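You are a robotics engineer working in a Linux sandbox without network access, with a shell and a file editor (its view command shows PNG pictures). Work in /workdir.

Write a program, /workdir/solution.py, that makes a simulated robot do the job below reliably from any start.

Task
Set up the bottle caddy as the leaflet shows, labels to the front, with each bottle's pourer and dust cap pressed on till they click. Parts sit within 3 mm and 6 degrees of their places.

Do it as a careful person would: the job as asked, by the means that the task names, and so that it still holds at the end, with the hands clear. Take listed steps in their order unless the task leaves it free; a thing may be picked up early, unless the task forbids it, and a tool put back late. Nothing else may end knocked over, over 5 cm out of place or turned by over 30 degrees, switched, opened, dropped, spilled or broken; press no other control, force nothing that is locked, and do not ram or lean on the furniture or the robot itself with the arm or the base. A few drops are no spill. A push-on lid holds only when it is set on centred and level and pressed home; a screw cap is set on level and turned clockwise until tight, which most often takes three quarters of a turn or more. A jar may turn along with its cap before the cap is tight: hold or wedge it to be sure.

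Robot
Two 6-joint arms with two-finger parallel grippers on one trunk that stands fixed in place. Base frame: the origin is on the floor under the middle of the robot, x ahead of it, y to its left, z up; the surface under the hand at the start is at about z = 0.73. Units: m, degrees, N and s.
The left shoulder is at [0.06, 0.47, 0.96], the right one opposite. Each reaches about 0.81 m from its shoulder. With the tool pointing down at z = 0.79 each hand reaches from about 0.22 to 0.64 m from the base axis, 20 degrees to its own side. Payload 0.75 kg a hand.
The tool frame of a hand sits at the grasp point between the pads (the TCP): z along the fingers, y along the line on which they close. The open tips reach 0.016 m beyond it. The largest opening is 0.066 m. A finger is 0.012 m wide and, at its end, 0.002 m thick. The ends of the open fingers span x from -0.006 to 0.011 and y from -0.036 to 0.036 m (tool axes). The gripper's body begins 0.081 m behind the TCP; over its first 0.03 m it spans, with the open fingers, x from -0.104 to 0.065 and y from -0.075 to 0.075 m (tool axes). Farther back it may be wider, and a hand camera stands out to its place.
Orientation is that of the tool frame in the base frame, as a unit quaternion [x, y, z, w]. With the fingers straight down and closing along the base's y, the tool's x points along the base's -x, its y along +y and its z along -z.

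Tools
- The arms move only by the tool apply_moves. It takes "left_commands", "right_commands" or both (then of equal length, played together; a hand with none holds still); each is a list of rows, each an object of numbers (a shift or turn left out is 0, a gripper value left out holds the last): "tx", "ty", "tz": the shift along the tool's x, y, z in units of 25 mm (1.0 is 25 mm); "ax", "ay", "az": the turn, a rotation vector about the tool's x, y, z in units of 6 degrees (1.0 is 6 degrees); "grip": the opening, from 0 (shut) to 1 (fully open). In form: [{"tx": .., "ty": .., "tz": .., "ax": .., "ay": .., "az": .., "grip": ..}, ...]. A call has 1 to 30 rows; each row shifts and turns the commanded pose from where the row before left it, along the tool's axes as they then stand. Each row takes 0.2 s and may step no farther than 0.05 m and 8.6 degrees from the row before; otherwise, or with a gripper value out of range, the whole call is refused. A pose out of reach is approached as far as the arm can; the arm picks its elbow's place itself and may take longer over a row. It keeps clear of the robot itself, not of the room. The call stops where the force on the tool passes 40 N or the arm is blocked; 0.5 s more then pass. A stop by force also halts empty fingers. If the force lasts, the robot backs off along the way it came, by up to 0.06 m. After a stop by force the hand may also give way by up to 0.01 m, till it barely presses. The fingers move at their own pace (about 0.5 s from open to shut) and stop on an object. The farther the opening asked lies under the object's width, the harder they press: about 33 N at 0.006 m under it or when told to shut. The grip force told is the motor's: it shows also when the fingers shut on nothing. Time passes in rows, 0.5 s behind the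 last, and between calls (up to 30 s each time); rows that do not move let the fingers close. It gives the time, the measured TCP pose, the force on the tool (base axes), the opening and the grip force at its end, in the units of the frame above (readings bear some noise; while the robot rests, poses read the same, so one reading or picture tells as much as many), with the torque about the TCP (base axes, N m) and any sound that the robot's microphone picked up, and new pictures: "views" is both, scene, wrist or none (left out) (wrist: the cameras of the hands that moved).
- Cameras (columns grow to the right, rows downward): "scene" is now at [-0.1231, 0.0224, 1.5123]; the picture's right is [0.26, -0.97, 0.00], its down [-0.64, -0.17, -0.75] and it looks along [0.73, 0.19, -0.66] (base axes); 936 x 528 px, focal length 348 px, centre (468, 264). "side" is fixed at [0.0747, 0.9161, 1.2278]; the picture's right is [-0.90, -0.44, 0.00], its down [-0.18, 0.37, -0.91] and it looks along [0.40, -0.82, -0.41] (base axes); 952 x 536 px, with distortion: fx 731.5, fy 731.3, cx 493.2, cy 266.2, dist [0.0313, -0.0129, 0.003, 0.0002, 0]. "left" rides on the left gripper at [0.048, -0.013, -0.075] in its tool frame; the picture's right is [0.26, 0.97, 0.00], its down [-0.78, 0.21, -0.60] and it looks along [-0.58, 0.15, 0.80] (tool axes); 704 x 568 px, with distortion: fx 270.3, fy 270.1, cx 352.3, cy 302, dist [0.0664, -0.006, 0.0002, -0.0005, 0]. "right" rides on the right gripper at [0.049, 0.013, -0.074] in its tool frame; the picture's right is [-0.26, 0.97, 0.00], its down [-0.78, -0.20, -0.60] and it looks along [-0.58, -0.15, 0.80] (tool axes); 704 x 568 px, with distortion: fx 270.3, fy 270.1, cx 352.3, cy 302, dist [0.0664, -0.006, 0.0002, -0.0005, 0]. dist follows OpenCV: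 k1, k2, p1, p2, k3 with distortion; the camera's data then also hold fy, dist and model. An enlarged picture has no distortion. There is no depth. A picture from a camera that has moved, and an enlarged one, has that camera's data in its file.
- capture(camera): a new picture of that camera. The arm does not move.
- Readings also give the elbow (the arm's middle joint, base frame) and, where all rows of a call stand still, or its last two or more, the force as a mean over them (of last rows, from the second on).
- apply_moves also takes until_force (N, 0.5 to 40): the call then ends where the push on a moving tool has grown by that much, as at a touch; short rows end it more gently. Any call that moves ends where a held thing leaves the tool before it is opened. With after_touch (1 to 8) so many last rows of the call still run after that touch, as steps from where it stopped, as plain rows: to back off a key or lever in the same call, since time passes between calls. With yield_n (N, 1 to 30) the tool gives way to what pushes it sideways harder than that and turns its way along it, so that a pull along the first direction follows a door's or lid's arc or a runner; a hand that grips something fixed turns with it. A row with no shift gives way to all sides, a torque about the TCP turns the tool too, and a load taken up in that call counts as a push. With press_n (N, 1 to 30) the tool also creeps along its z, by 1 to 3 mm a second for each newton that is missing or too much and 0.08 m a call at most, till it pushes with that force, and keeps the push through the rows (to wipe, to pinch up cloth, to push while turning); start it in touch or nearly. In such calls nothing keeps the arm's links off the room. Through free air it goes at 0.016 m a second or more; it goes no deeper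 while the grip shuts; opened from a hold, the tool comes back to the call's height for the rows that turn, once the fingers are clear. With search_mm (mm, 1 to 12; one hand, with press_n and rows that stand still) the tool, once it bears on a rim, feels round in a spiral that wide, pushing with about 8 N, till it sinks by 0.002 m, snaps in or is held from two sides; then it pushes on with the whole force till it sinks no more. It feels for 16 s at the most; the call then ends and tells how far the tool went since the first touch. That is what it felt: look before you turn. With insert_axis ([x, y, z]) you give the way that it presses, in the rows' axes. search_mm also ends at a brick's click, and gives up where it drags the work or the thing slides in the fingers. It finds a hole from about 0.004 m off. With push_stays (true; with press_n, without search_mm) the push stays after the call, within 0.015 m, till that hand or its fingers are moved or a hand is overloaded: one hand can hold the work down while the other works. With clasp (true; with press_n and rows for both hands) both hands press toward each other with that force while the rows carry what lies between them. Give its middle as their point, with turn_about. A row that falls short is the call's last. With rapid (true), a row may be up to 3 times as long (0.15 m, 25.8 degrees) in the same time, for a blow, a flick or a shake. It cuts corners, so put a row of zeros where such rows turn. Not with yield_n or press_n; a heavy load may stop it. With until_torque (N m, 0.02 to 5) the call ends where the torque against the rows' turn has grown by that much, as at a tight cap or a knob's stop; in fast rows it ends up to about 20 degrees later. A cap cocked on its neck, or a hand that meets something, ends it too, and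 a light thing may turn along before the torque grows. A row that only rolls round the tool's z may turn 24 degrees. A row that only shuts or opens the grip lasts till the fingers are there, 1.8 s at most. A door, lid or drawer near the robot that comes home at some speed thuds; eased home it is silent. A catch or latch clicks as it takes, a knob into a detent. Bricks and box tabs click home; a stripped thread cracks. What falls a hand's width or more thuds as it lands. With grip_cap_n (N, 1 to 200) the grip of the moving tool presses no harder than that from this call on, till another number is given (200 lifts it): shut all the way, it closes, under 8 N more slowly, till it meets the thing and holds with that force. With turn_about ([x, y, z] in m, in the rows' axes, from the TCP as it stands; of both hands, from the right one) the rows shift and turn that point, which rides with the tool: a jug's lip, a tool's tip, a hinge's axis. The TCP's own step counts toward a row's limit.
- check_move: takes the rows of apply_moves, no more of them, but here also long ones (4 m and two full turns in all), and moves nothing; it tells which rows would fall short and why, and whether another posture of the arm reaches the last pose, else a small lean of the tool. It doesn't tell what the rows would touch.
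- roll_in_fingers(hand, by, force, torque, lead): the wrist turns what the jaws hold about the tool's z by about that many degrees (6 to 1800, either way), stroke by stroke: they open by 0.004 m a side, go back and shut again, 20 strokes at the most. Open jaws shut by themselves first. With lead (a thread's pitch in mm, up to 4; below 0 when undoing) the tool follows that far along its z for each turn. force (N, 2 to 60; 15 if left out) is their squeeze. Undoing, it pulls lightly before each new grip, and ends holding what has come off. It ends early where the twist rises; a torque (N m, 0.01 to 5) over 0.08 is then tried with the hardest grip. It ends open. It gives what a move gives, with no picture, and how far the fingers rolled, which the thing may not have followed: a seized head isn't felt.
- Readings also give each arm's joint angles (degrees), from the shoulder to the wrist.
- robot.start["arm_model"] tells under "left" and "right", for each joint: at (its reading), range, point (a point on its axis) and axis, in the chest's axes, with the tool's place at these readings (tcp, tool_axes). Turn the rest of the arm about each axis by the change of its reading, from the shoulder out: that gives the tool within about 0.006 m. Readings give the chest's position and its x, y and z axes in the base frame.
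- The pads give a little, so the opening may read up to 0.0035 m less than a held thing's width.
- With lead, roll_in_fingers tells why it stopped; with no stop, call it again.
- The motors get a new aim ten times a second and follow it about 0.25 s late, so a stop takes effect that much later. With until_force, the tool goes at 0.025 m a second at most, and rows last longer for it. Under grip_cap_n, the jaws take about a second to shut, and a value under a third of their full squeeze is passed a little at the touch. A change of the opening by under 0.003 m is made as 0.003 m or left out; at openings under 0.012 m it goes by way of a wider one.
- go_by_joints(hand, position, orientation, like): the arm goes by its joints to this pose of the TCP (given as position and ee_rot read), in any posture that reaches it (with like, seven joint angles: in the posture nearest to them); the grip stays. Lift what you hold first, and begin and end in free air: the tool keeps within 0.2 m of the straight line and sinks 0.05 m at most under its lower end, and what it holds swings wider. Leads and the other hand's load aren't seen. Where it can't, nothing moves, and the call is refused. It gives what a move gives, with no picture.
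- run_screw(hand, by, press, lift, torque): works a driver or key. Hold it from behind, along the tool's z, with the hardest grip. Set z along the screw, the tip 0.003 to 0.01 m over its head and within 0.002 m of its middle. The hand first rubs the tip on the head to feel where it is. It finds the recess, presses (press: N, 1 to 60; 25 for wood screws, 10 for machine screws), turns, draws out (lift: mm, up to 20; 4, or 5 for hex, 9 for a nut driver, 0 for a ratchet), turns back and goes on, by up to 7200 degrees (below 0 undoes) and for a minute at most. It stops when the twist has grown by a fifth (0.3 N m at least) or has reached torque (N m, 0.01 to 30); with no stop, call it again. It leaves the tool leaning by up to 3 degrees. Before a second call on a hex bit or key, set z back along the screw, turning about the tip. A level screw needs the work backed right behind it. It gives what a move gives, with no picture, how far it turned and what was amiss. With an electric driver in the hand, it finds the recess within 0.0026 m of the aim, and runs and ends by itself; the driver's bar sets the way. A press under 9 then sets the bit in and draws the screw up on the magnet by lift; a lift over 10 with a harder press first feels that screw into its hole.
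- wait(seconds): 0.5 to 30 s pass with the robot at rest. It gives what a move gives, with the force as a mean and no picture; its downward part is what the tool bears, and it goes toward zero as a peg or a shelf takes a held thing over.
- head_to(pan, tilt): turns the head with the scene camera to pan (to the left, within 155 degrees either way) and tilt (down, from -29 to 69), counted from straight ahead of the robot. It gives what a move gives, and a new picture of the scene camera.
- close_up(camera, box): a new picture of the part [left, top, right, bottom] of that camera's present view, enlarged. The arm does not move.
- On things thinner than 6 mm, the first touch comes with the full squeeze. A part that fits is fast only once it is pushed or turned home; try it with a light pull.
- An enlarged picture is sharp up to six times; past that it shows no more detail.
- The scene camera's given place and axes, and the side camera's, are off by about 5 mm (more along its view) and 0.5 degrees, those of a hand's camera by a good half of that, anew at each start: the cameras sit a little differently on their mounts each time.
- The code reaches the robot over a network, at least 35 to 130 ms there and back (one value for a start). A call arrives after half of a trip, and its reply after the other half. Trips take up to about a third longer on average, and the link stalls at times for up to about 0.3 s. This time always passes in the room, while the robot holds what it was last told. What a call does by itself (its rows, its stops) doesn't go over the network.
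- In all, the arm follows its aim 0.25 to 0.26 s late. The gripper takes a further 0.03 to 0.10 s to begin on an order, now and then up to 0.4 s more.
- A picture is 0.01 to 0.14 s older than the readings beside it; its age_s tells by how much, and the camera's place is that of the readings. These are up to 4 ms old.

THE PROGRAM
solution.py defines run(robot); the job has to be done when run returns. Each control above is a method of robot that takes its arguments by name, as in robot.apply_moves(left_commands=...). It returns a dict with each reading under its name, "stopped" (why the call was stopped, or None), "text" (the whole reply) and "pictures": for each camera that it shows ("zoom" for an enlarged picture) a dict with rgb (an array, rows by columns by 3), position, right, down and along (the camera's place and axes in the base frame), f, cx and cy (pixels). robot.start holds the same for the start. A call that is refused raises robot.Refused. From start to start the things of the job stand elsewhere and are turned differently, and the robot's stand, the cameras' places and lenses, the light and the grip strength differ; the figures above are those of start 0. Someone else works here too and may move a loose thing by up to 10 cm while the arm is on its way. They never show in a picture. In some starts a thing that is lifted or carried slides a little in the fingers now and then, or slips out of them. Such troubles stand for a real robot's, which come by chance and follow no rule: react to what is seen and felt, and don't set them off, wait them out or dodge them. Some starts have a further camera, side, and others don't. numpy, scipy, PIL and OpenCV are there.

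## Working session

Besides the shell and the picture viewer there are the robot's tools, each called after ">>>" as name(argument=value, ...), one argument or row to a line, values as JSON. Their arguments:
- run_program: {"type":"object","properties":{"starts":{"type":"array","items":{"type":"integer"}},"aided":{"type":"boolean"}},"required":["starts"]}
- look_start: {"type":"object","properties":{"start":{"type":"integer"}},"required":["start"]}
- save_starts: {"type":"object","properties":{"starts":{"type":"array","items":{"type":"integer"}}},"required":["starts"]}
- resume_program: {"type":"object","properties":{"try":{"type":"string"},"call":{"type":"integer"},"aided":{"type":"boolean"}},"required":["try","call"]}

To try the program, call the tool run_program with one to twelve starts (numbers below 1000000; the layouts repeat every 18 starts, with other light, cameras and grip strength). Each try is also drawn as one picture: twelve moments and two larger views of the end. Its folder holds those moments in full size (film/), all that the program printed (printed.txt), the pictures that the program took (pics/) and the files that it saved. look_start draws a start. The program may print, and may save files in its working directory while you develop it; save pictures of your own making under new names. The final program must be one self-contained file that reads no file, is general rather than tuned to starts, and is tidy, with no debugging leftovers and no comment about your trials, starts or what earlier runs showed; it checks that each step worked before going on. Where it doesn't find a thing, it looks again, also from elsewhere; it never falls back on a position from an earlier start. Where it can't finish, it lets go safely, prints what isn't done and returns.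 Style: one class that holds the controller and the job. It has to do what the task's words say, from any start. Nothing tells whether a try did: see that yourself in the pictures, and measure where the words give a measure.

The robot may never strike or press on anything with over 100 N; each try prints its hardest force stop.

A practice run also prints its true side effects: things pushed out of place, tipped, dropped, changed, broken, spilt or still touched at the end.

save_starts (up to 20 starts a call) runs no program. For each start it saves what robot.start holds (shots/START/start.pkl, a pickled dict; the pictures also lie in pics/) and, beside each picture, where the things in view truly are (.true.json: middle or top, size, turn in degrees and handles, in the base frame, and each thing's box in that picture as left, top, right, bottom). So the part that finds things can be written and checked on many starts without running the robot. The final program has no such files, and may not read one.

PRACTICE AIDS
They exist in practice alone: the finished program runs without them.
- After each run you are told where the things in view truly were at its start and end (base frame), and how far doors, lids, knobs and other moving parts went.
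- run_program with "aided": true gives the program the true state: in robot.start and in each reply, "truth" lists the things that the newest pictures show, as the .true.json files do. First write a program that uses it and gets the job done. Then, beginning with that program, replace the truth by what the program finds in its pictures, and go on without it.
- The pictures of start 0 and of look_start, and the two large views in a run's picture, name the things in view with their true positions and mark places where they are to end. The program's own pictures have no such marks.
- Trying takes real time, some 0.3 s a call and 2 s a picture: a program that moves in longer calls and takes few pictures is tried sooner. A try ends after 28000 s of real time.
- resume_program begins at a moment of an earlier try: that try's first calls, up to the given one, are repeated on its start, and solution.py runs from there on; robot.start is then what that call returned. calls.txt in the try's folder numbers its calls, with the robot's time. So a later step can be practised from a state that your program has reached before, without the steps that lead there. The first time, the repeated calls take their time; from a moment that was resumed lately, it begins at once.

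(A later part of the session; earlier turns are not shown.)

```bash
cd /workdir && cat src/a_geometry.py src/b_shapes.py
```

```text
"""Set up the bottle caddy: bottles, pourers, dust caps and measures, in the leaflet's order."""
import contextlib
import functools
import itertools
from types import SimpleNamespace as Record

import cv2
import numpy as np
from scipy.linalg import block_diag
from scipy.sparse import coo_matrix
from scipy.sparse.csgraph import connected_components
from scipy.spatial import ConvexHull
from scipy.spatial.transform import Rotation

MM = 0.001
DEG = np.pi / 180
EX, EY, EZ = np.eye(3)


# ---------------------------------------------------------------- poses (4 x 4 matrices)

def unit(v):
    v = np.asarray(v, float)
    return v / np.maximum(np.linalg.norm(v, axis=-1, keepdims=True), 1e-12)


def wrap(angle):
    return (angle + np.pi) % (2 * np.pi) - np.pi


def turn(vector):
    return cv2.Rodrigues(np.asarray(vector, float))[0]


def frame(place=(0, 0, 0), axes=np.eye(3)):
    pose = np.zeros((*np.broadcast_shapes(np.shape(place)[:-1], axes.shape[:-2]), 4, 4))
    pose[..., :3, :3], pose[..., :3, 3], pose[..., 3, 3] = axes, place, 1
    return pose


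def inverse(pose):
    return frame(-pose[:3, :3].T @ pose[:3, 3], pose[:3, :3].T)


def carry(pose, points):
    points = np.asarray(points)
    return points @ np.swapaxes(pose[..., :3, :3], -1, -2) + (pose[..., None, :3, 3] if points.ndim > 1 else pose[..., :3, 3])


def nudged(pose, step):
    """The pose shifted by step[:3] and turned about its own origin by step[3:]."""
    return frame(pose[:3, 3] + step[:3], turn(step[3:]) @ pose[:3, :3])


def difference(pose, origin):
    """The step with which nudged() leads from origin to pose."""
    spin = Rotation.from_matrix(pose[:3, :3] @ origin[:3, :3].T).as_rotvec()
    return np.r_[pose[:3, 3] - origin[:3, 3], spin]


def shifted(pose, shift):
    return frame(pose[..., :3, 3] + shift, pose[..., :3, :3])


def cross_matrix(v):
    return np.array([[0, -v[2], v[1]], [v[2], 0, -v[0]], [-v[1], v[0], 0]])


def about(axis, angle):
    cross, angle = cross_matrix(axis), np.asarray(angle)[..., None, None]
    return np.eye(3) + np.sin(angle) * cross + (1 - np.cos(angle)) * (cross @ cross)


def lever(arm):
    """Turns a small motion about one point into the same motion about that point plus arm."""
    matrix = np.eye(6)
    matrix[:3, 3:] = -cross_matrix(arm)
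    return matrix


def spread(shift_mm, turn_deg, axes=np.eye(3)):
    """Covariance of a pose from its standard deviations along and about the given axes."""
    sigma = np.r_[np.ones(3) * shift_mm * MM, np.ones(3) * turn_deg * DEG]
    both = np.kron(np.eye(2), axes)
    return both @ np.diag(sigma ** 2) @ both.T


# ---------------------------------------------------------------- shapes (given in mm, standing on z = 0, front at -y)
# An edge sample is a row: point, direction, the normals of the two faces that meet there, when it shows,
# the colour on its inner side, and its weight. A mark is a row: point, colour, and 1 or -1 for has it or hasn't.

ANY, GREEN, RED, YELLOW, WINE, DARK, GREY, WHITE, PAPER = range(9)
ON_OUTLINE, AS_CREASE, FROM_FRONT = range(3)


def edge_rows(points, along, first, second, shows=AS_CREASE, colour=ANY, weight=1.0):
    count = len(points)
    vectors = [np.broadcast_to(unit(v), (count, 3)) for v in (along, first, second)]
    return np.hstack([np.asarray(points) * MM, *vectors, np.tile([shows, colour, weight], (count, 1))])


def line(start, end, first, second, pitch, **kind):
    start, end = np.array(start, float), np.array(end, float)
    count = max(1, round(np.linalg.norm(end - start) / pitch))
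    return edge_rows(start + np.outer((np.arange(count) + 0.5) / count, end - start), end - start, first, second, **kind)


def spokes(count, phase=0.0):
    angle = (np.arange(count) + phase) * 2 * np.pi / count
    return np.c_[np.cos(angle), np.sin(angle), np.zeros(count)]


def circle(centre, radius, first, second, pitch, **kind):
    """A level circle; its faces' normals are given as (outward, upward)."""
    out = spokes(max(12, round(2 * np.pi * radius / pitch)))
    return edge_rows(centre + radius * out, np.cross(EZ, out), *(out * a + EZ * b for a, b in (first, second)), **kind)


def rectangle(centre, half, first, second, pitch, **kind):
    """A level rectangle; its faces' normals are given as (outward, upward)."""
    rows = []
    for out in spokes(4):
        middle, reach = centre + out * np.r_[half, 0], np.cross(EZ, out) * np.r_[half, 0]
        rows.append(line(middle - reach, middle + reach, *(out * a + EZ * b for a, b in (first, second)), pitch, **kind))
    return np.vstack(rows)


def flank(low, high, pitch, core=(0, 0), **kind):
    """The outline of a cone from low to high, each (radius, z), or of a block's core rounded by that radius."""
    rows = []
    for out, *faces in zip(spokes(32, 0.5), spokes(32), spokes(32, 1)):
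        ends = [np.sign(out) * np.r_[core, 0] + radius * out + z * EZ for radius, z in (low, high)]
        normals = [face * (high[1] - low[1]) + EZ * (low[0] - high[0]) for face in faces]
        rows.append(line(*ends, *normals, pitch, shows=ON_OUTLINE, **kind))
    return np.vstack(rows)


def border(corners, pitch, **kind):
    """The border of a flat sheet whose corners run anticlockwise when seen from its front."""
    corners = np.array(corners, float)
    front = np.cross(corners[1] - corners[0], corners[2] - corners[1])
    return np.vstack([line(start, end, front, np.cross(end - start, front), pitch, shows=FROM_FRONT, **kind)
                      for start, end in zip(corners, np.roll(corners, -1, axis=0))])


def grid(xs, ys, zs):
    return np.array(list(itertools.product(xs, ys, zs)), float)


def rings(*profile, count=12):
    return np.vstack([radius * spokes(count) + z * EZ for radius, z in profile])


def marks(points, colour, sign=1):
    return np.c_[np.asarray(points) * MM, np.tile([colour, sign], (len(points), 1))]


def solid(*points):
    """The convex hull of the points: its corners and its planes (normal, offset; negative inside)."""
    hull = ConvexHull(np.vstack(points) * MM)
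    return Record(corners=hull.points[hull.vertices],
                  planes=hull.equations[np.unique(hull.equations.round(5), axis=0, return_index=True)[1]])


def placed(solids, pose):
    return [Record(corners=carry(pose, part.corners), planes=part.planes @ inverse(pose)) for part in solids]


def make_shape(edges, tells, solids, **traits):
    corners = np.vstack([part.corners for part in solids])
    return Record(edges=np.vstack(edges), marks=np.vstack(tells), solids=solids, corners=corners,
                  middle=(corners.min(0) + corners.max(0)) / 2, **traits)


def grasp(height, reach, width):
    """The pads take a part at this height on its axis, where it is this wide, and the tips reach this far past it."""
    return Record(point=height * MM * EZ, pads=np.array([2, 0, 16 - reach]) * MM, width=width * MM,
                  opening=(width + 16) * MM)


SQUARE_POCKETS = {GREEN: (-104, 0, 10), RED: (-34, 0, 10), YELLOW: (36, 0, 10)}
ROUND_POCKETS = {"large": ((96, 16, 24), 17.5, 40), "small": ((138, -16, 24), 14.5, 31)}


def caddy_shape():
    edges = [rectangle(36 * EZ, (160, 45), (1, 0), (0, 1), 6), flank((0, 6), (0, 34), 6, core=(160, 45))]
    for x, y, _ in SQUARE_POCKETS.values():
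        edges += [rectangle((x, y, 34), (24, 24), (-1, 0), (-1, 1), 6),
                  rectangle((x, y, 36), (26, 26), (0, 1), (-1, 1), 6, shows=ON_OUTLINE)]
    for (x, y, _), radius, _ in ROUND_POCKETS.values():
        edges += [circle((x, y, 34), radius + 0.8, (-1, 0), (-1, 1), 6),
                  circle((x, y, 36), radius + 2.8, (0, 1), (-1, 1), 6, shows=ON_OUTLINE)]
    along = np.linspace(-148, 148, 10)
    tells = [marks(grid(along, (-34, 34), [30]), DARK), marks(grid(along[::2], (-75, 75), [18]), DARK, -1),
             marks(grid((-185, 185), (-30, -15, 0, 15, 30), [18]), DARK, -1)]
    return make_shape(edges, tells, [solid(grid((-160, 160), (-45, 45), (0, 36)))], kind="caddy", turns=1, least_match=0.42)


def leaflet_shape():
    lean = about(EX, -30 * DEG).T
    sheet = np.array([(-210, 0, 6), (210, 0, 6), (210, 0, 303), (-210, 0, 303)]) @ lean
    across, up = np.linspace(-195, 195, 8), np.linspace(20, 285, 6)
    tells = [marks(grid(across, [0], up[[0, -1]]) @ lean, WHITE), marks(grid(across[[0, -1]], [0], up) @ lean, WHITE),
             marks(grid(across, [0], (-12, 322)) @ lean, WHITE, -1), marks(grid((-228, 228), [0], up) @ lean, WHITE, -1)]
    return make_shape([border(sheet, 10)], tells, [solid(sheet, grid((-210, 210), (0, 193), [0]))],
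                      kind="leaflet", turns=1, least_match=0.45)


def holder_shape():
    along = np.linspace(-82, 82, 8)
    tells = [marks(grid((-19, 19), along, [24]), WHITE), marks(grid((-36, 36), along[1::2], [24]), WHITE, -1),
             marks(grid((-18, -6, 6, 18), (-102, 102), [24]), WHITE, -1)]
    return make_shape([rectangle(24 * EZ, (25, 90), (1, 0), (0, 1), 4)], tells,
                      [solid(grid((-25, 25), (-90, 90), (0, 24)))], kind="holder", turns=2, least_match=0.45)


def label_marks(low, high):
    return grid((-12, -8, 8, 12), [-23], np.linspace(low, high, 3)) * MM


def bottle_shape(colour=None):
    """Without a colour: a bottle whose label hasn't been seen."""
    edges = [flank((5, 14), (5, 82), 4, core=(18, 18), weight=0.7), flank((12, 108), (12, 120), 2.5),
             circle(127 * EZ, 13.4, (1, 0), (1, 1), 1.5, shows=ON_OUTLINE), flank((13.4, 121), (13.4, 127), 1.5),
             circle(128 * EZ, 12.4, (1, 1), (0, 1), 1.5, shows=ON_OUTLINE),
             circle(128 * EZ, 10.2, (0, 1), (-1, 1), 2.5, weight=0.5)]
    for out in spokes(4):
        middle, reach = 23 * out + 84 * EZ, 18 * np.cross(EZ, out)
        edges.append(line(middle - reach, middle + reach, out, out + 0.8 * EZ, 2.5, shows=ON_OUTLINE))
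    if colour:
        edges.append(border([(-16, -23, 64), (16, -23, 64), (16, -23, 80.5), (-16, -23, 80.5)], 2, colour=colour))
        edges += [line((x, -23, 38), (x, -23, 63), -EY, x * EX, 2, shows=FROM_FRONT) for x in (-16, 16)]
    body = np.vstack([grid((-23, 23), (-20, 20), (0, 84)), grid((-20, 20), (-23, 23), (0, 84))])
    tells = [marks(rings((19, 40), (13, 62), (8, 72), count=8), WINE), marks(rings((52, 75), count=8), WINE, -1)]
    return make_shape(edges, tells, [solid(body, rings((13, 105), count=8)), solid(rings((13.4, 100), (13.4, 128)))],
                      kind="bottle", turns=1 if colour else 4, least_match=0.42, grasp=grasp(122, 14, 26.8), entry=26 * MM)


def pourer_shape(colour):
    collar = dict(shows=ON_OUTLINE, colour=colour)
    edges = [flank((14.5, 21.5), (14.5, 32), 1.5, colour=colour), circle(20 * EZ, 13, (1, -1), (0, -1), 1.5, **collar),
             circle(21.5 * EZ, 14.5, (1, 0), (1, -1), 1.5, **collar), circle(32 * EZ, 14.5, (1, 0), (6, 5), 1.5, **collar),
             circle(35 * EZ, 12, (6, 5), (0, 1), 1.5, **collar), circle(4 * EZ, 8.5, (1, 1), (1, -1), 2, shows=ON_OUTLINE),
             flank((4.2, 42), (3, 62), 3), flank((3, 62), (3, 72), 3), circle(72 * EZ, 2.3, (0, 1), (-1, 0), 0.8)]
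    tells = [marks(rings((9, 28), count=12), colour), marks(rings((27, 28), count=8), colour, -1)]
    solids = [solid(rings((6, 0), (8.5, 4), (8.5, 20))), solid(rings((13, 20), (14.5, 21.5), (14.5, 32), (12, 35))),
              solid(rings((5, 35), (3, 72), count=8))]
    return make_shape(edges, tells, solids, kind="pourer", turns=0, least_match=0.37, grasp=grasp(28.5, 4.5, 29), entry=20 * MM)


def cap_shape(colour):
    rim = dict(shows=ON_OUTLINE, colour=colour)
    edges = [flank((7.5, 0), (7.5, 20), 1, colour=colour), flank((7.5, 20), (5.5, 24), 1, colour=colour),
             circle(0 * EZ, 7.5, (1, 0), (0, -1), 1, **rim), circle(20 * EZ, 7.5, (1, 0), (2, 1), 1, **rim),
             circle(24 * EZ, 5.5, (2, 1), (0, 1), 1, **rim),
             circle(24 * EZ, 5.5, (0, 1), (2, 1), 1.5, shows=FROM_FRONT), circle(0 * EZ, 7.5, (0, -1), (1, 0), 2, shows=FROM_FRONT)]
    tells = [marks(rings((3, 7), (3, 17), count=6), colour), marks(rings((21, 12), count=12), colour, -1)]
    return make_shape(edges, tells, [solid(rings((7.5, 0), (7.5, 20), (5.5, 24)))],
                      kind="cap", turns=0, least_match=0.35, grasp=grasp(13, 6, 15), entry=15 * MM)


def measure_shape(radius, height):
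    edges = [circle(height * EZ, radius - 0.5, (1, 0), (0, 1), 1.5), flank((radius, 2), (radius, height), 3, weight=0.5)]
    tells = [marks(rings((radius - 4, height), (5, height), count=8), GREY),
             marks(rings((radius + 6, height), count=12), GREY, -1)]
    return make_shape(edges, tells, [solid(rings((radius, 0), (radius, height)))],
                      kind="measure", turns=0, least_match=0.5, grasp=grasp(height - 9, 8, 2 * radius), entry=12 * MM)


# The hand in tool axes, as stacks of rectangles (z, x from, x to, y from, y to); a finger's y counts from its pad.
WIDEST = 66 * MM
FINGER = [(16, -3, 8, 0, 2), (-20, -18, 15, 3.5, 21), (-30, -23, 18, 4.5, 25), (-43, -28, 26, 6, 29), (-75, -23, 21, 7, 29)]
HAND_BODY = [[(-73, -24, 18, -76, 76), (-99, -36, 28, -76, 76)], [(-99, -44, 16, -22, 22), (-135, -44, 20, -22, 22)],
             [(-94, -106, -95, -25, 25), (-116, -116, -44, -25, 25), (-138, -90, -44, -25, 25)]]
HAND_CAMERA = [(-64, 44, 58, -28, 28), (-80, 36, 68, -30, 30), (-93, 16, 62, -26, 26)]


def sections(stack):
    return [grid((x0, x1), (y0, y1), [z]) for z, x0, x1, y0, y1 in stack]


def finger_stack(side, gap):
    return (np.array(FINGER, float) + np.array([0, 0, 0, 1, 1]) * gap / MM / 2) * (1, 1, 1, side, side)


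def hand_solids(gap):
    stacks = [finger_stack(-1, gap), finger_stack(1, gap), *HAND_BODY]
    return [solid(*pair) for stack in stacks for pair in itertools.pairwise(sections(stack))]


def skin(stack, pitch):
    """Points all over the surface of a stack."""
    points = []
    for upper, lower in itertools.pairwise(np.array(stack, float)):
        for z, x0, x1, y0, y1 in np.linspace(upper, lower, 2 + int((upper[0] - lower[0]) / pitch)):
            layer = grid(*(np.linspace(a, b, 2 + int(abs(b - a) / pitch)) for a, b in ((x0, x1), (y0, y1))), [z])
            points.append(layer[np.isin(layer[:, 0], (x0, x1)) | np.isin(layer[:, 1], (y0, y1)) | (z == stack[0][0])])
    return np.unique(np.vstack(points), axis=0) * MM


@functools.cache
def hand_balls(gap):
    """Small balls (centre, radius) that cover the hand, with more allowance the farther they are from the tips."""
    points = np.vstack([skin(finger_stack(side, gap), 11) for side in (-1, 1)]
                       + [skin(stack, 22) for stack in (*HAND_BODY, HAND_CAMERA)])
    return np.c_[points, 0.05 * (16 * MM - points[:, 2])]
```

```bash
cd /workdir && cat src/d_camera.py src/e_fit.py src/f_find.py
```

```text
# ---------------------------------------------------------------- cameras and self-calibration

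SCENE_ERROR_SIGMA = np.repeat([7 * MM, 0.5 * DEG], 3)
UNSTEADY_SIGMA = np.repeat([0.15 * MM, 0.03 * DEG], 3)


def make_view(picture, camera, reply):
    """A picture with its lens and with what is needed to place the camera."""
    axes = Rotation.from_matrix(np.c_[picture["right"], picture["down"], picture["along"]]).as_matrix()
    pose, readings = frame(picture["position"], axes), {hand: read_pose(reply, hand) for hand in SIDES}
    return Record(camera=camera, rgb=np.asarray(picture["rgb"]), white=np.full(3, 170.0),
                  focal=np.array([picture["f"], picture.get("fy", picture["f"])]),
                  centre=np.array([picture["cx"], picture["cy"]]) - 0.5,
                  dist=np.array(picture.get("dist", np.zeros(5)), float),
                  pose=pose, mount=inverse(readings[camera]) @ pose if camera in SIDES else pose,
                  readings=readings, gaps={hand: reply[f"{hand}_finger_gap"] for hand in SIDES})


def camera_pose(view, error):
    if view.camera in SIDES:
        q = true_joints(view.camera, view.readings[view.camera], error)
        return tool_pose(view.camera, q) @ nudged(view.mount, error[MOUNT])
    return nudged(view.mount, error)


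def project(view, points):
    local = carry(inverse(view.pose), points)
    x, y = np.moveaxis(np.clip(local[..., :2] / np.maximum(local[..., 2:], 1e-4), -2, 2), -1, 0)
    k1, k2, p1, p2, _ = view.dist
    r = x * x + y * y
    gain = 1 + k1 * r + k2 * r * r
    bent = [x * gain + 2 * p1 * x * y + p2 * (r + 2 * x * x), y * gain + p1 * (r + 2 * y * y) + 2 * p2 * x * y]
    return np.stack(bent, -1) * view.focal + view.centre


def local_rays(view, pixels):
    flat = (np.asarray(pixels, float).reshape(-1, 1, 2) - view.centre) / view.focal
    straight = cv2.undistortPointsIter(flat, np.eye(3), view.dist, None, None, (3, 30, 1e-8))[:, 0]
    return unit(np.c_[straight, np.ones(len(straight))])


def rays(view, pixels):
    return local_rays(view, pixels) @ view.pose[:3, :3].T


def features(view):
    sift = cv2.SIFT_create(1500, contrastThreshold=0.02, enable_precise_upscale=True)
    grey = cv2.normalize(cv2.cvtColor(view.rgb, cv2.COLOR_RGB2GRAY), None, 0, 255, cv2.NORM_MINMAX)
    keys, looks = sift.compute(grey, [key for key in sift.detect(grey) if key.size < 12])
    if len(keys) < 8:
        return np.zeros((0, 3)), np.zeros((0, 128))
    return local_rays(view, [key.pt for key in keys]), np.sqrt(looks / looks.sum(1, keepdims=True))


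def sum_by(index, values, count):
    total = np.zeros((count, *values.shape[1:]))
    np.add.at(total, index, values)
    return total


def landmarks(views):
    """Points that several views show, and their sightings: which view, which point, along which ray."""
    local, looks = zip(*map(features, views))
    world = [ray @ view.pose[:3, :3].T for ray, view in zip(local, views)]
    eyes = np.array([view.pose[:3, 3] for view in views])
    first = np.cumsum([0] + [len(ray) for ray in local])
    links = [np.zeros((0, 2), int)]
    for i, j in itertools.combinations([k for k, ray in enumerate(local) if len(ray)], 2):
        unlike = 1 - looks[i] @ looks[j].T
        best, two = unlike.argmin(1), np.partition(unlike, 1, axis=1)
        a = np.flatnonzero((two[:, 0] < 0.4 * two[:, 1]) & (unlike.argmin(0)[best] == np.arange(len(best))))
        skew = (unit(np.cross(eyes[i] - eyes[j], world[i][a])) * world[j][best[a]]).sum(1)
        a = a[abs(skew) < 0.2]
        if len(a) >= 8:
            links.append(np.c_[first[i] + a, first[j] + best[a]])
    links = np.vstack(links)
    count, point = connected_components(coo_matrix((np.ones(len(links)), links.T), (first[-1],) * 2), directed=False)
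    seer, world = np.repeat(np.arange(len(views)), np.diff(first)), np.vstack(world)
    across = np.eye(3) - world[:, :, None] * world[:, None]
    normal = sum_by(point, across, count) + 1e-9 * np.eye(3)
    places = np.linalg.solve(normal, sum_by(point, across @ eyes[seer, :, None], count))[..., 0]
    astray = (unit(places[point] - eyes[seer]) * world).sum(1) < np.cos(0.15)
    sound = (np.bincount(point) >= 3) & (np.bincount(point, astray) == 0) & (np.linalg.eigvalsh(normal)[:, 0] > 0.02)
    keep = sound[point]
    return places[sound], seer[keep], (np.cumsum(sound) - 1)[point[keep]], np.vstack(local)[keep]


def adjust_bundle(views):
    """Finds the errors of arms and cameras with which all views agree on where the landmarks are.

    Returns them, the landmarks, and for each camera the number of views that have a good share in it."""
    places, seer, point, local = landmarks(views)
    sigma = {"left": ARM_ERROR_SIGMA, "right": ARM_ERROR_SIGMA, "scene": SCENE_ERROR_SIGMA}
    sigma.update({k: UNSTEADY_SIGMA * (view.camera in SIDES) for k, view in enumerate(views)})
    ends = np.cumsum([len(s) for s in sigma.values()])
    span = {name: slice(end - len(s), end) for (name, s), end in zip(sigma.items(), ends)}
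    state, size = np.zeros(ends[-1]), 6 * len(views)
    for tolerance in np.r_[np.geomspace(0.1, 0.001, 16), np.full(6, 0.001)]:
        poses, slope = [], np.zeros((len(views), 6, len(state)))
        for k, view in enumerate(views):
            error = state[span[view.camera]] * sigma[view.camera]
            pose = camera_pose(view, error)
            slope[k, :, span[view.camera]] = np.transpose([difference(camera_pose(view, error + step), pose) * 100
                                                           for step in np.diag(sigma[view.camera]) / 100])
            slope[k, :, span[k]] = np.diag(sigma[k])
            poses.append(nudged(pose, state[span[k]] * sigma[k]))
        poses, slope = np.array(poses)[seer], slope.reshape(size, -1)
        way = places[point] - poses[:, :3, 3]
        ray, distance = unit(way), np.linalg.norm(way, axis=1)
        miss = np.einsum("nij,nj->ni", poses[:, :3, :3], local) - ray
        trust = (distance > 0.08) / (1 + (miss ** 2).sum(1) / tolerance ** 2)
        by_point = (np.eye(3) - ray[:, :, None] * ray[:, None]) / distance[:, None, None]
        both = np.concatenate([-by_point, np.cross(np.eye(3), ray[:, None]), by_point], axis=2)
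        weighted = both.transpose(0, 2, 1) * (trust / tolerance ** 2)[:, None, None]
        normal, pull = weighted @ both, (weighted @ miss[..., None])[..., 0]
        loose = np.linalg.inv(sum_by(point, normal[:, 6:, 6:], len(places)) + 10 * np.eye(3))
        tie = np.zeros((len(places), len(views), 3, 6))
        np.add.at(tie, (point, seer), normal[:, 6:, :6])
        tie = tie.transpose(0, 2, 1, 3).reshape(-1, 3, size)
        follow, drift = (loose @ tie).reshape(-1, size), (loose @ sum_by(point, pull[:, 6:, None], len(places))).ravel()
        stiffness = block_diag(*sum_by(seer, normal[:, :6, :6], len(views))) - tie.reshape(-1, size).T @ follow
        force = sum_by(seer, pull[:, :6], len(views)).ravel() - tie.reshape(-1, size).T @ drift
        step = np.linalg.solve(slope.T @ stiffness @ slope + np.eye(len(state)), slope.T @ force - state)
        state += step
        places = places + (drift - follow @ (slope @ step)).reshape(-1, 3)
    agreeing = np.bincount(seer, trust > 0.5, len(views)) >= 20
    cameras = ("left", "right", "scene")
    return ({camera: state[span[camera]] * sigma[camera] for camera in cameras},
            places[np.bincount(point, trust > 0.4, len(places)) >= 3],
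            {camera: sum(good for good, view in zip(agreeing, views) if view.camera == camera) for camera in cameras})


# ---------------------------------------------------------------- fitting shapes to pictures

WOOD = np.array([0.8, 0.63, 0.49])


def ramp(value, low, high):
    return np.clip((value - low) / (high - low), 0, 1)


def likeness(balanced, colour):
    """How much each pixel looks like the colour; for ANY, its brightness and two hues (all logarithmic)."""
    r, g, b = cv2.split(np.log(balanced + 0.05))
    light, redder, yellower = (r + g) / 2, r - g, g - b
    return {ANY: lambda: cv2.merge([light, 1.5 * redder, yellower]),
            GREEN: lambda: ramp(-redder, -0.05, 0.45) * ramp(yellower, -0.05, 0.15),
            RED: lambda: ramp(redder - 0.7 * np.maximum(yellower, 0), 0.2, 0.8),
            YELLOW: lambda: ramp(yellower - abs(redder), 0.12, 0.6) * ramp(redder, -0.1, 0.05),
            WINE: lambda: np.maximum(ramp(-g, 0.8, 1.25) * ramp(redder, 0.03, 0.15) * ramp(-yellower, -0.55, -0.35),
                                     0.6 * ramp(-g, 0.4, 0.65) * ramp(-yellower, -0.1, 0)),
            DARK: lambda: ramp(-g - 2 * yellower, 0.1, 0.4) * ramp(redder, 0.04, 0.12),
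            GREY: lambda: ramp(-abs(r - b), -0.3, -0.16) * ramp(light, -1.7, -1.3),
            PAPER: lambda: ramp(light, -1.35, -0.95) * ramp(-redder, -0.36, -0.24) * ramp(-abs(yellower - 0.25), -0.3, -0.17),
            WHITE: lambda: ramp(-abs(r - b), -0.34, -0.2) * ramp(light, -0.6, -0.3)}[colour]()


def sample(image, pixels):
    return cv2.remap(image, pixels.astype(np.float32), None, cv2.INTER_LINEAR, borderMode=cv2.BORDER_REPLICATE)


def colour_at(view, colour, pixels, grain=1.0):
    """The likeness to the colour at rows of pixels, in a picture coarsened to this grain."""
    size, flat = np.array(view.rgb.shape[1::-1]), pixels.reshape(-1, 2)
    low = np.clip(flat.min(0) - 3 * grain, 0, size - 3 * grain).astype(int)
    high = np.clip(flat.max(0) + 4 * grain, low + 2 * grain, size).astype(int)
    patch = cv2.resize(view.rgb[low[1]:high[1], low[0]:high[0]], None, None, 1 / grain, 1 / grain, cv2.INTER_AREA)
    balanced = cv2.GaussianBlur(patch.astype(np.float32), (0, 0), 0.8) / view.white.astype(np.float32)
    return sample(likeness(balanced, colour), (pixels - low + 0.5) / grain - 0.5)


def hidden(eye, points, solids, margin, own=False):
    """Which points lie in or behind one of the solids; a thing's own solids hide only what is behind them."""
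    result, ways = np.zeros(len(points), bool), (points - eye).T
    for planes in (part.planes for part in solids):
        slope = planes[:, :3] @ ways + 1e-12
        crossing = (margin - planes[:, :3] @ eye - planes[:, 3])[:, None] / slope
        enter, leave = np.where(slope < 0, crossing, 0).max(0), np.where(slope > 0, crossing, 9).min(0)
        result |= (enter < np.minimum(leave, 1)) & (leave < (1 if own else np.inf))
    return result


def in_frame(view, pixels):
    return ((pixels > 3) & (pixels < np.array(view.rgb.shape[1::-1]) - 4)).all(-1)


def in_sight(view, points, screens):
    inside = in_frame(view, project(view, points))
    if inside.any():
        inside[inside] = ~hidden(view.pose[:3, 3], points[inside], view.screens + screens, 0.7 * MM)
    return inside


def outline(view, shape, pose, screens):
    """The edge samples that the view shows, with their pixels, outward normals and motion per step of the pose."""
    eye = carry(inverse(pose), view.pose[:3, 3])
    rows = shape.edges
    first, second = (((eye - rows[:, :3]) * rows[:, k:k + 3]).sum(1) > 0 for k in (6, 9))
    rows = rows[np.choose(rows[:, 12].astype(int), [first ^ second, first | second, first])]
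    rows = rows[~hidden(eye, rows[:, :3], shape.solids, 0.3 * MM, own=True)]
    seen = rows[in_sight(view, carry(pose, rows[:, :3]), screens)]
    if len(seen) < 15:
        return None
    points = carry(pose, seen[:, :3])
    pixels = project(view, points)
    by_shift = np.stack([(project(view, points + 1e-5 * axis) - pixels) / 1e-5 for axis in np.eye(3)], 2)
    along, out = (np.einsum("nij,nj->ni", by_shift, v @ pose[:3, :3].T)
                  for v in (seen[:, 3:6], seen[:, 6:9] * (seen[:, 12:13] != FROM_FRONT) + seen[:, 9:12]))
    normals = unit(along[:, ::-1] * (1, -1))
    normals *= np.where((normals * out).sum(1, keepdims=True) < 0, -1, 1)
    scale = np.linalg.norm(by_shift, axis=(1, 2)) / np.sqrt(2)
    return Record(view=view, pixels=pixels, normals=normals, colour=seen[:, 13].astype(int), scale=np.median(scale),
                  motion=np.concatenate([by_shift, np.cross((points - pose[:3, 3])[:, None], by_shift)], 2),
                  weight=seen[:, 14] * np.linalg.norm(along, axis=1) / scale, share=len(seen) / len(rows))


def outlines(views, shape, pose, screens, most=6):
    """The outlines in those views that show the shape best."""
    found = filter(None, (outline(view, shape, pose, screens) for view in views))
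    return sorted(found, key=lambda edges: -edges.weight.sum() ** 2 * edges.scale)[:most]


def edge_strength(edges, pixels, reach):
    """How clearly each sample lies on an edge of its kind; pixels holds rows of positions for all samples."""
    strength = np.zeros(pixels.shape[:2], np.float32)
    for colour in np.unique(edges.colour):
        part = edges.colour == colour
        sides = np.vstack([pixels[:, part] + side * reach * edges.normals[part] for side in (-1, 1)])
        step = np.subtract(*np.split(colour_at(edges.view, colour, sides, max(1, reach / 2)), 2))
        strength[:, part] = np.sqrt(np.einsum("ijk,ijk->ij", step, step)) if colour == ANY else np.maximum(step, 0)
    return strength


def rough_fit(sights, pose, doubt):
    """Tries poses at random within the doubt (a covariance), narrowing down on the best."""
    root = np.linalg.cholesky(doubt + 1e-14 * np.eye(6))
    motion = np.vstack([edges.motion @ root / edges.scale for edges in sights])
    stretch = np.einsum("nij,nik->jk", motion, motion) / len(motion)
    coarsest = min(np.sqrt(np.trace(stretch)) / 2, np.ptp(sights[0].pixels, axis=0).min() / sights[0].scale / 5)
    finest = max(1.5 / sights[0].scale, 0.3 * MM)
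    chance, best, width = np.random.default_rng(0), np.zeros((1, 6)), np.inf
    for reach in [finest * k for k in (8, 4, 2) if finest * k < coarsest] + [finest] * 2:
        scatter = np.linalg.cholesky(np.linalg.inv(np.eye(6) + stretch / width ** 2))
        tries = np.vstack([best, best[chance.integers(len(best), size=400)] + chance.normal(size=(400, 6)) @ scatter.T])
        scores = []
        for edges in sights:
            moved = edges.pixels + np.tensordot(tries @ root.T, edges.motion, (1, 2))
            strength = edge_strength(edges, moved, np.clip(reach * edges.scale, 1, 40))
            scores.append(np.average(strength / (strength + 0.3), axis=1, weights=edges.weight))
        score = np.average(scores, axis=0, weights=[edges.share for edges in sights]) - 0.003 * (tries ** 2).sum(1)
        best, width = tries[np.argsort(-score)[:8]], 0.7 * reach
    return nudged(pose, root @ best[0])


def edge_peaks(edges, slack):
    """The edges that the picture has near each sample: how far out they lie (pixels) and how clear they are."""
    offsets = np.arange(-round(3 * slack) - 2, round(3 * slack) + 3.0)[:, None]
    profile = edge_strength(edges, edges.pixels + offsets[..., None] * edges.normals, 1)
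    before, peak, after = profile[:-2], profile[1:-1], profile[2:]
    return (offsets[1:-1] + np.clip((after - before) / np.maximum(4 * peak - 2 * (before + after), 1e-6), -0.5, 0.5),
            peak ** 2 / (peak ** 2 + 0.1 ** 2) * ((peak >= before) & (peak > after)))


def colour_match(views, tells, pose, screens):
    """How well the marks that are in sight have their colours."""
    tells = tells[tells[:, 4] > 0]
    points, values = carry(pose, tells[:, :3]), [[0.5]]
    for view in views:
        seen = in_sight(view, points, screens)
        values += [colour_at(view, int(colour), project(view, points[seen & (tells[:, 3] == colour)])[None], 2)[0]
                   for colour in np.unique(tells[seen, 3])]
    return np.concatenate(values).mean()


def fit(views, shape, expected, doubt, screens):
    """Fits a shape's edges to the views. Gives the pose, the doubt that is left, how well the edges match (0 to 1)
    and how much of them is in sight (1 for each whole view); None if too little is."""
    sights = outlines(views, shape, expected, screens)
    if not sights:
        return None
    pose, belief = rough_fit(sights, expected, doubt), np.linalg.inv(doubt + 1e-14 * np.eye(6))
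    for ease in (2.5, 1.7, 1.3, 1, 1):
        sights = outlines([edges.view for edges in sights], shape, pose, screens)
        if not sights:
            return None
        for edges in sights:
            edges.slack = ease * np.hypot(0.8, 0.3 * MM * edges.scale)
            edges.spot, edges.clarity = edge_peaks(edges, edges.slack)
            edges.noise = spread(0.25 + 0.7 * np.linalg.norm(edges.view.pose[:3, 3] - pose[:3, 3]), 0.1)
        step = np.zeros(6)
        for _ in range(4):
            stiffness, force = belief.copy(), -belief @ difference(pose, expected)
            for edges in sights:
                slope = np.einsum("ni,nij->nj", edges.normals, edges.motion)
                vote = edges.clarity * np.exp(-0.5 * ((edges.spot - slope @ step) / edges.slack) ** 2)
                target, found = (vote * edges.spot).sum(0) / (vote.sum(0) + 1e-9), vote.sum(0) / (vote.sum(0) + 0.15)
                weighted = slope.T * found * edges.weight / edges.slack ** 2 * min(1, 30 / edges.weight.sum())
                weighted = np.linalg.solve(np.eye(6) + weighted @ slope @ edges.noise, weighted)
                stiffness, force = stiffness + weighted @ slope, force + weighted @ target
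                edges.match = np.average(vote.max(0), weights=edges.weight)
            step = np.linalg.solve(stiffness, force)
        pose = nudged(pose, step)
    shares = [edges.share for edges in sights]
    match = np.average([edges.match for edges in sights], weights=shares)
    tint = colour_match([edges.view for edges in sights], shape.marks, pose, screens)
    return Record(pose=pose, doubt=np.linalg.inv((stiffness + stiffness.T) / 2), sight=max(shares), match=match, tint=tint,
                  merit=min(match / shape.least_match, tint / (0.2 if shape.kind in ("bottle", "measure") else 0.49)))


# ---------------------------------------------------------------- finding things

TABLE = 0.73
CELL = 4 * MM
AREA = np.stack(np.meshgrid(np.arange(0.19, 0.92, CELL), np.arange(-0.56, 0.66, CELL), [TABLE], indexing="ij"), -1)[:, :, 0]


def resting(shape, spot, axes):
    """The pose in which the shape, turned so, rests with its middle over the spot."""
    return frame(spot - np.r_[(axes @ shape.middle)[:2], (shape.corners @ axes[2]).min()], axes)


def stances(shape):
    """The turns in which a thing may be met: a list for standing, and one for each way of having fallen."""
    def around(count, span=2 * np.pi):
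        return about(EZ, np.arange(count) * span / count)

    standing = {"leaflet": around(16, 48 * DEG) @ about(EZ, -114 * DEG), "caddy": around(45, np.pi),
                "holder": around(30, np.pi)}
    fallen = [around(8 if shape.kind == "cap" else 36) @ about(EY, np.pi / 2)] * (shape.kind not in standing)
    inverted = [about(EY, [np.pi])] * (shape.kind in ("cap", "measure"))
    return [standing.get(shape.kind, around(1)), *fallen, *inverted]


def unexplained(view, solids):
    """A mask of the pixels that show neither the robot nor one of the solids."""
    mask = np.ones(view.rgb.shape[:2], np.uint8)
    for part in view.screens + solids:
        points = ((part.corners[:, None] + part.corners[::2]) / 2).reshape(-1, 3)
        points = np.vstack([part.corners, points])
        points = points[(points - view.pose[:3, 3]) @ view.pose[:3, 2] > 5 * MM]
        if len(points) > 2:
            cv2.fillConvexPoly(mask, cv2.convexHull(project(view, points).round().astype(np.int32)), 0)
    return cv2.erode(mask, np.ones((5, 5)), borderValue=0)


def colour_maps(views, solids):
    """Gives a function of colour and level (in cells over the table): a map of how well the views agree on it."""
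    masks = [unexplained(view, solids) for view in views]

    @functools.cache
    def image(index, colour):
        view = views[index]
        return (255 * likeness(cv2.blur(view.rgb, (3, 3)) / view.white.astype(np.float32), colour)).astype(np.uint8)

    @functools.cache
    def colour_map(colour, level):
        total, count = np.zeros((2, *AREA.shape[:2]), np.float32)
        for index, view in enumerate(views):
            pixels = project(view, AREA + level * CELL * EZ)
            weight = sample(masks[index], pixels) * (1 if view.camera in SIDES else 2)
            total, count = total + weight * (sample(image(index, colour), pixels) / 255), count + weight
        return np.float32([total / (count + 0.3), count / (count + 0.3)])

    return colour_map


def support(shape, pose, colour_map):
    """A map of how well the shape's marks fit when it is put, from this pose near the origin, on each cell."""
    sums = {1: 0, -1: 0}
    for (*cell, level), (colour, sign) in zip(np.rint(carry(pose, shape.marks[:, :3]) / CELL).astype(int), shape.marks[:, 3:]):
        sums[sign] += np.roll(colour_map(int(colour), level), np.negative(cell), (1, 2)) / (shape.marks[:, 4] == sign).sum()
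    return sums[1][0] / np.maximum(sums[1][1], 0.6) - 0.8 * sums[-1][0] / np.maximum(sums[-1][1], 0.5)


def guesses(shape, colour_map, floors):
    """Lists of poses to try, one for each place that has the shape's colours; floors are (height, mask of cells)."""
    for (height, mask), turns in itertools.product(floors, stances(shape)[:1 if shape.kind == "cap" else None]):
        maps = np.array([support(shape, resting(shape, height * EZ, axes), colour_map) for axes in turns])
        best = cv2.blur(maps.max(0), (3, 3)) * mask
        for _ in range(8 if shape.kind == "bottle" and len(turns) == 1 else 4):
            cell = np.unravel_index(best.argmax(), best.shape)
            if best[cell] < 0.15:
                break
            spot = AREA[cell] + height * EZ
            if shape.kind == "cap":
                yield [resting(shape, spot, axes) for axes in np.vstack(stances(shape))]
            else:
                yield look_alikes(shape, resting(shape, spot, turns[maps[:, *cell].argmax()]))
            best[np.linalg.norm(AREA - AREA[cell], axis=2) < 24 * MM] = 0


def footprint(solids):
    """A mask of the cells on which the solids stand."""
    cells = np.concatenate([AREA + 5 * MM * EZ, np.ones((*AREA.shape[:2], 1))], axis=2)
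    return np.any([(cells @ part.planes.T).max(2) < 0 for part in solids], axis=0)


def look_alikes(shape, pose):
    """The pose, and those about the same middle that are easily taken for it."""
    yaws = (0, 180) if shape.kind == "caddy" or abs(pose[2, 2]) < 0.5 else (0, 30, 60) if shape.turns == 4 else (0,)
    return [frame(carry(pose, shape.middle), about(EZ, yaw * DEG) @ pose[:3, :3]) @ frame(-shape.middle) for yaw in yaws]


def resting_doubt(shape, pose, shift_mm, height_mm=0.6):
    """The doubt about a thing that may have been pushed this far along what it rests on."""
    length = np.linalg.norm(((shape.corners - shape.middle) @ pose[:3, :3].T)[:, :2], axis=1).max()
    to_origin = lever(-pose[:3, :3] @ shape.middle)
    return to_origin @ spread((shift_mm, shift_mm, height_mm), (0.01, 0.01, min(shift_mm * MM / length / DEG, 15))) @ to_origin.T


def best_fit(views, shape, poses, shift_mm, screens, least=1.0):
    """The best of the fits that begin at these poses, upright ones preferred; None if none has this much merit."""
    fits = [fit(views, shape, pose, resting_doubt(shape, pose, shift_mm), screens) for pose in poses]
    return max((found for found in fits if found and found.merit > least and found.sight > 0.3),
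               key=lambda found: found.match + 0.05 * found.pose[2, 2], default=None)


def read_label(views, pose, screens):
    """The colour of a bottle's label, and its pose turned to where that is; else None, and turned to where it may be."""
    poses, colours = pose @ frame(axes=about(EZ, np.arange(0, 360, 5) * DEG)), (GREEN, RED, YELLOW)
    band, paper = (carry(poses, label_marks(*heights)) for heights in ((68, 77), (44, 60)))
    total, weights = np.zeros((len(colours), len(poses))), np.zeros(len(poses))
    for view in views:
        seen = [in_sight(view, points.reshape(-1, 3), screens).reshape(len(poses), -1) for points in (band, paper)]
        facing = -(unit(view.pose[:3, 3] - band.mean(1)) * poses[:, :3, 1]).sum(1)
        weight = ramp(facing, 0.15, 0.5) * ramp(np.minimum(seen[0].mean(1), seen[1].mean(1)), 0.2, 1)
        if weight.any():
            *tinted, plain = ((colour_at(view, colour, project(view, points)) * shown).sum(1) / (shown.sum(1) + 0.1)
                              for colour, points, shown in [*((colour, band, seen[0]) for colour in colours), (PAPER, paper, seen[1])])
            total, weights = total + weight * plain * tinted, weights + weight
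    clarity = total / (weights + 0.15)
    row, column = np.unravel_index((np.roll(clarity, 2, 1) + clarity + np.roll(clarity, -2, 1)).argmax(), clarity.shape)
    if clarity[row].max() > 0.45:
        return colours[row], poses[column]
    chance = clarity.max(0) - 0.15 * ramp(weights, 0, 1) - 0.01 * poses[:, 0, 1]
    return None, poses[18 * chance[::18].argmax()]
```

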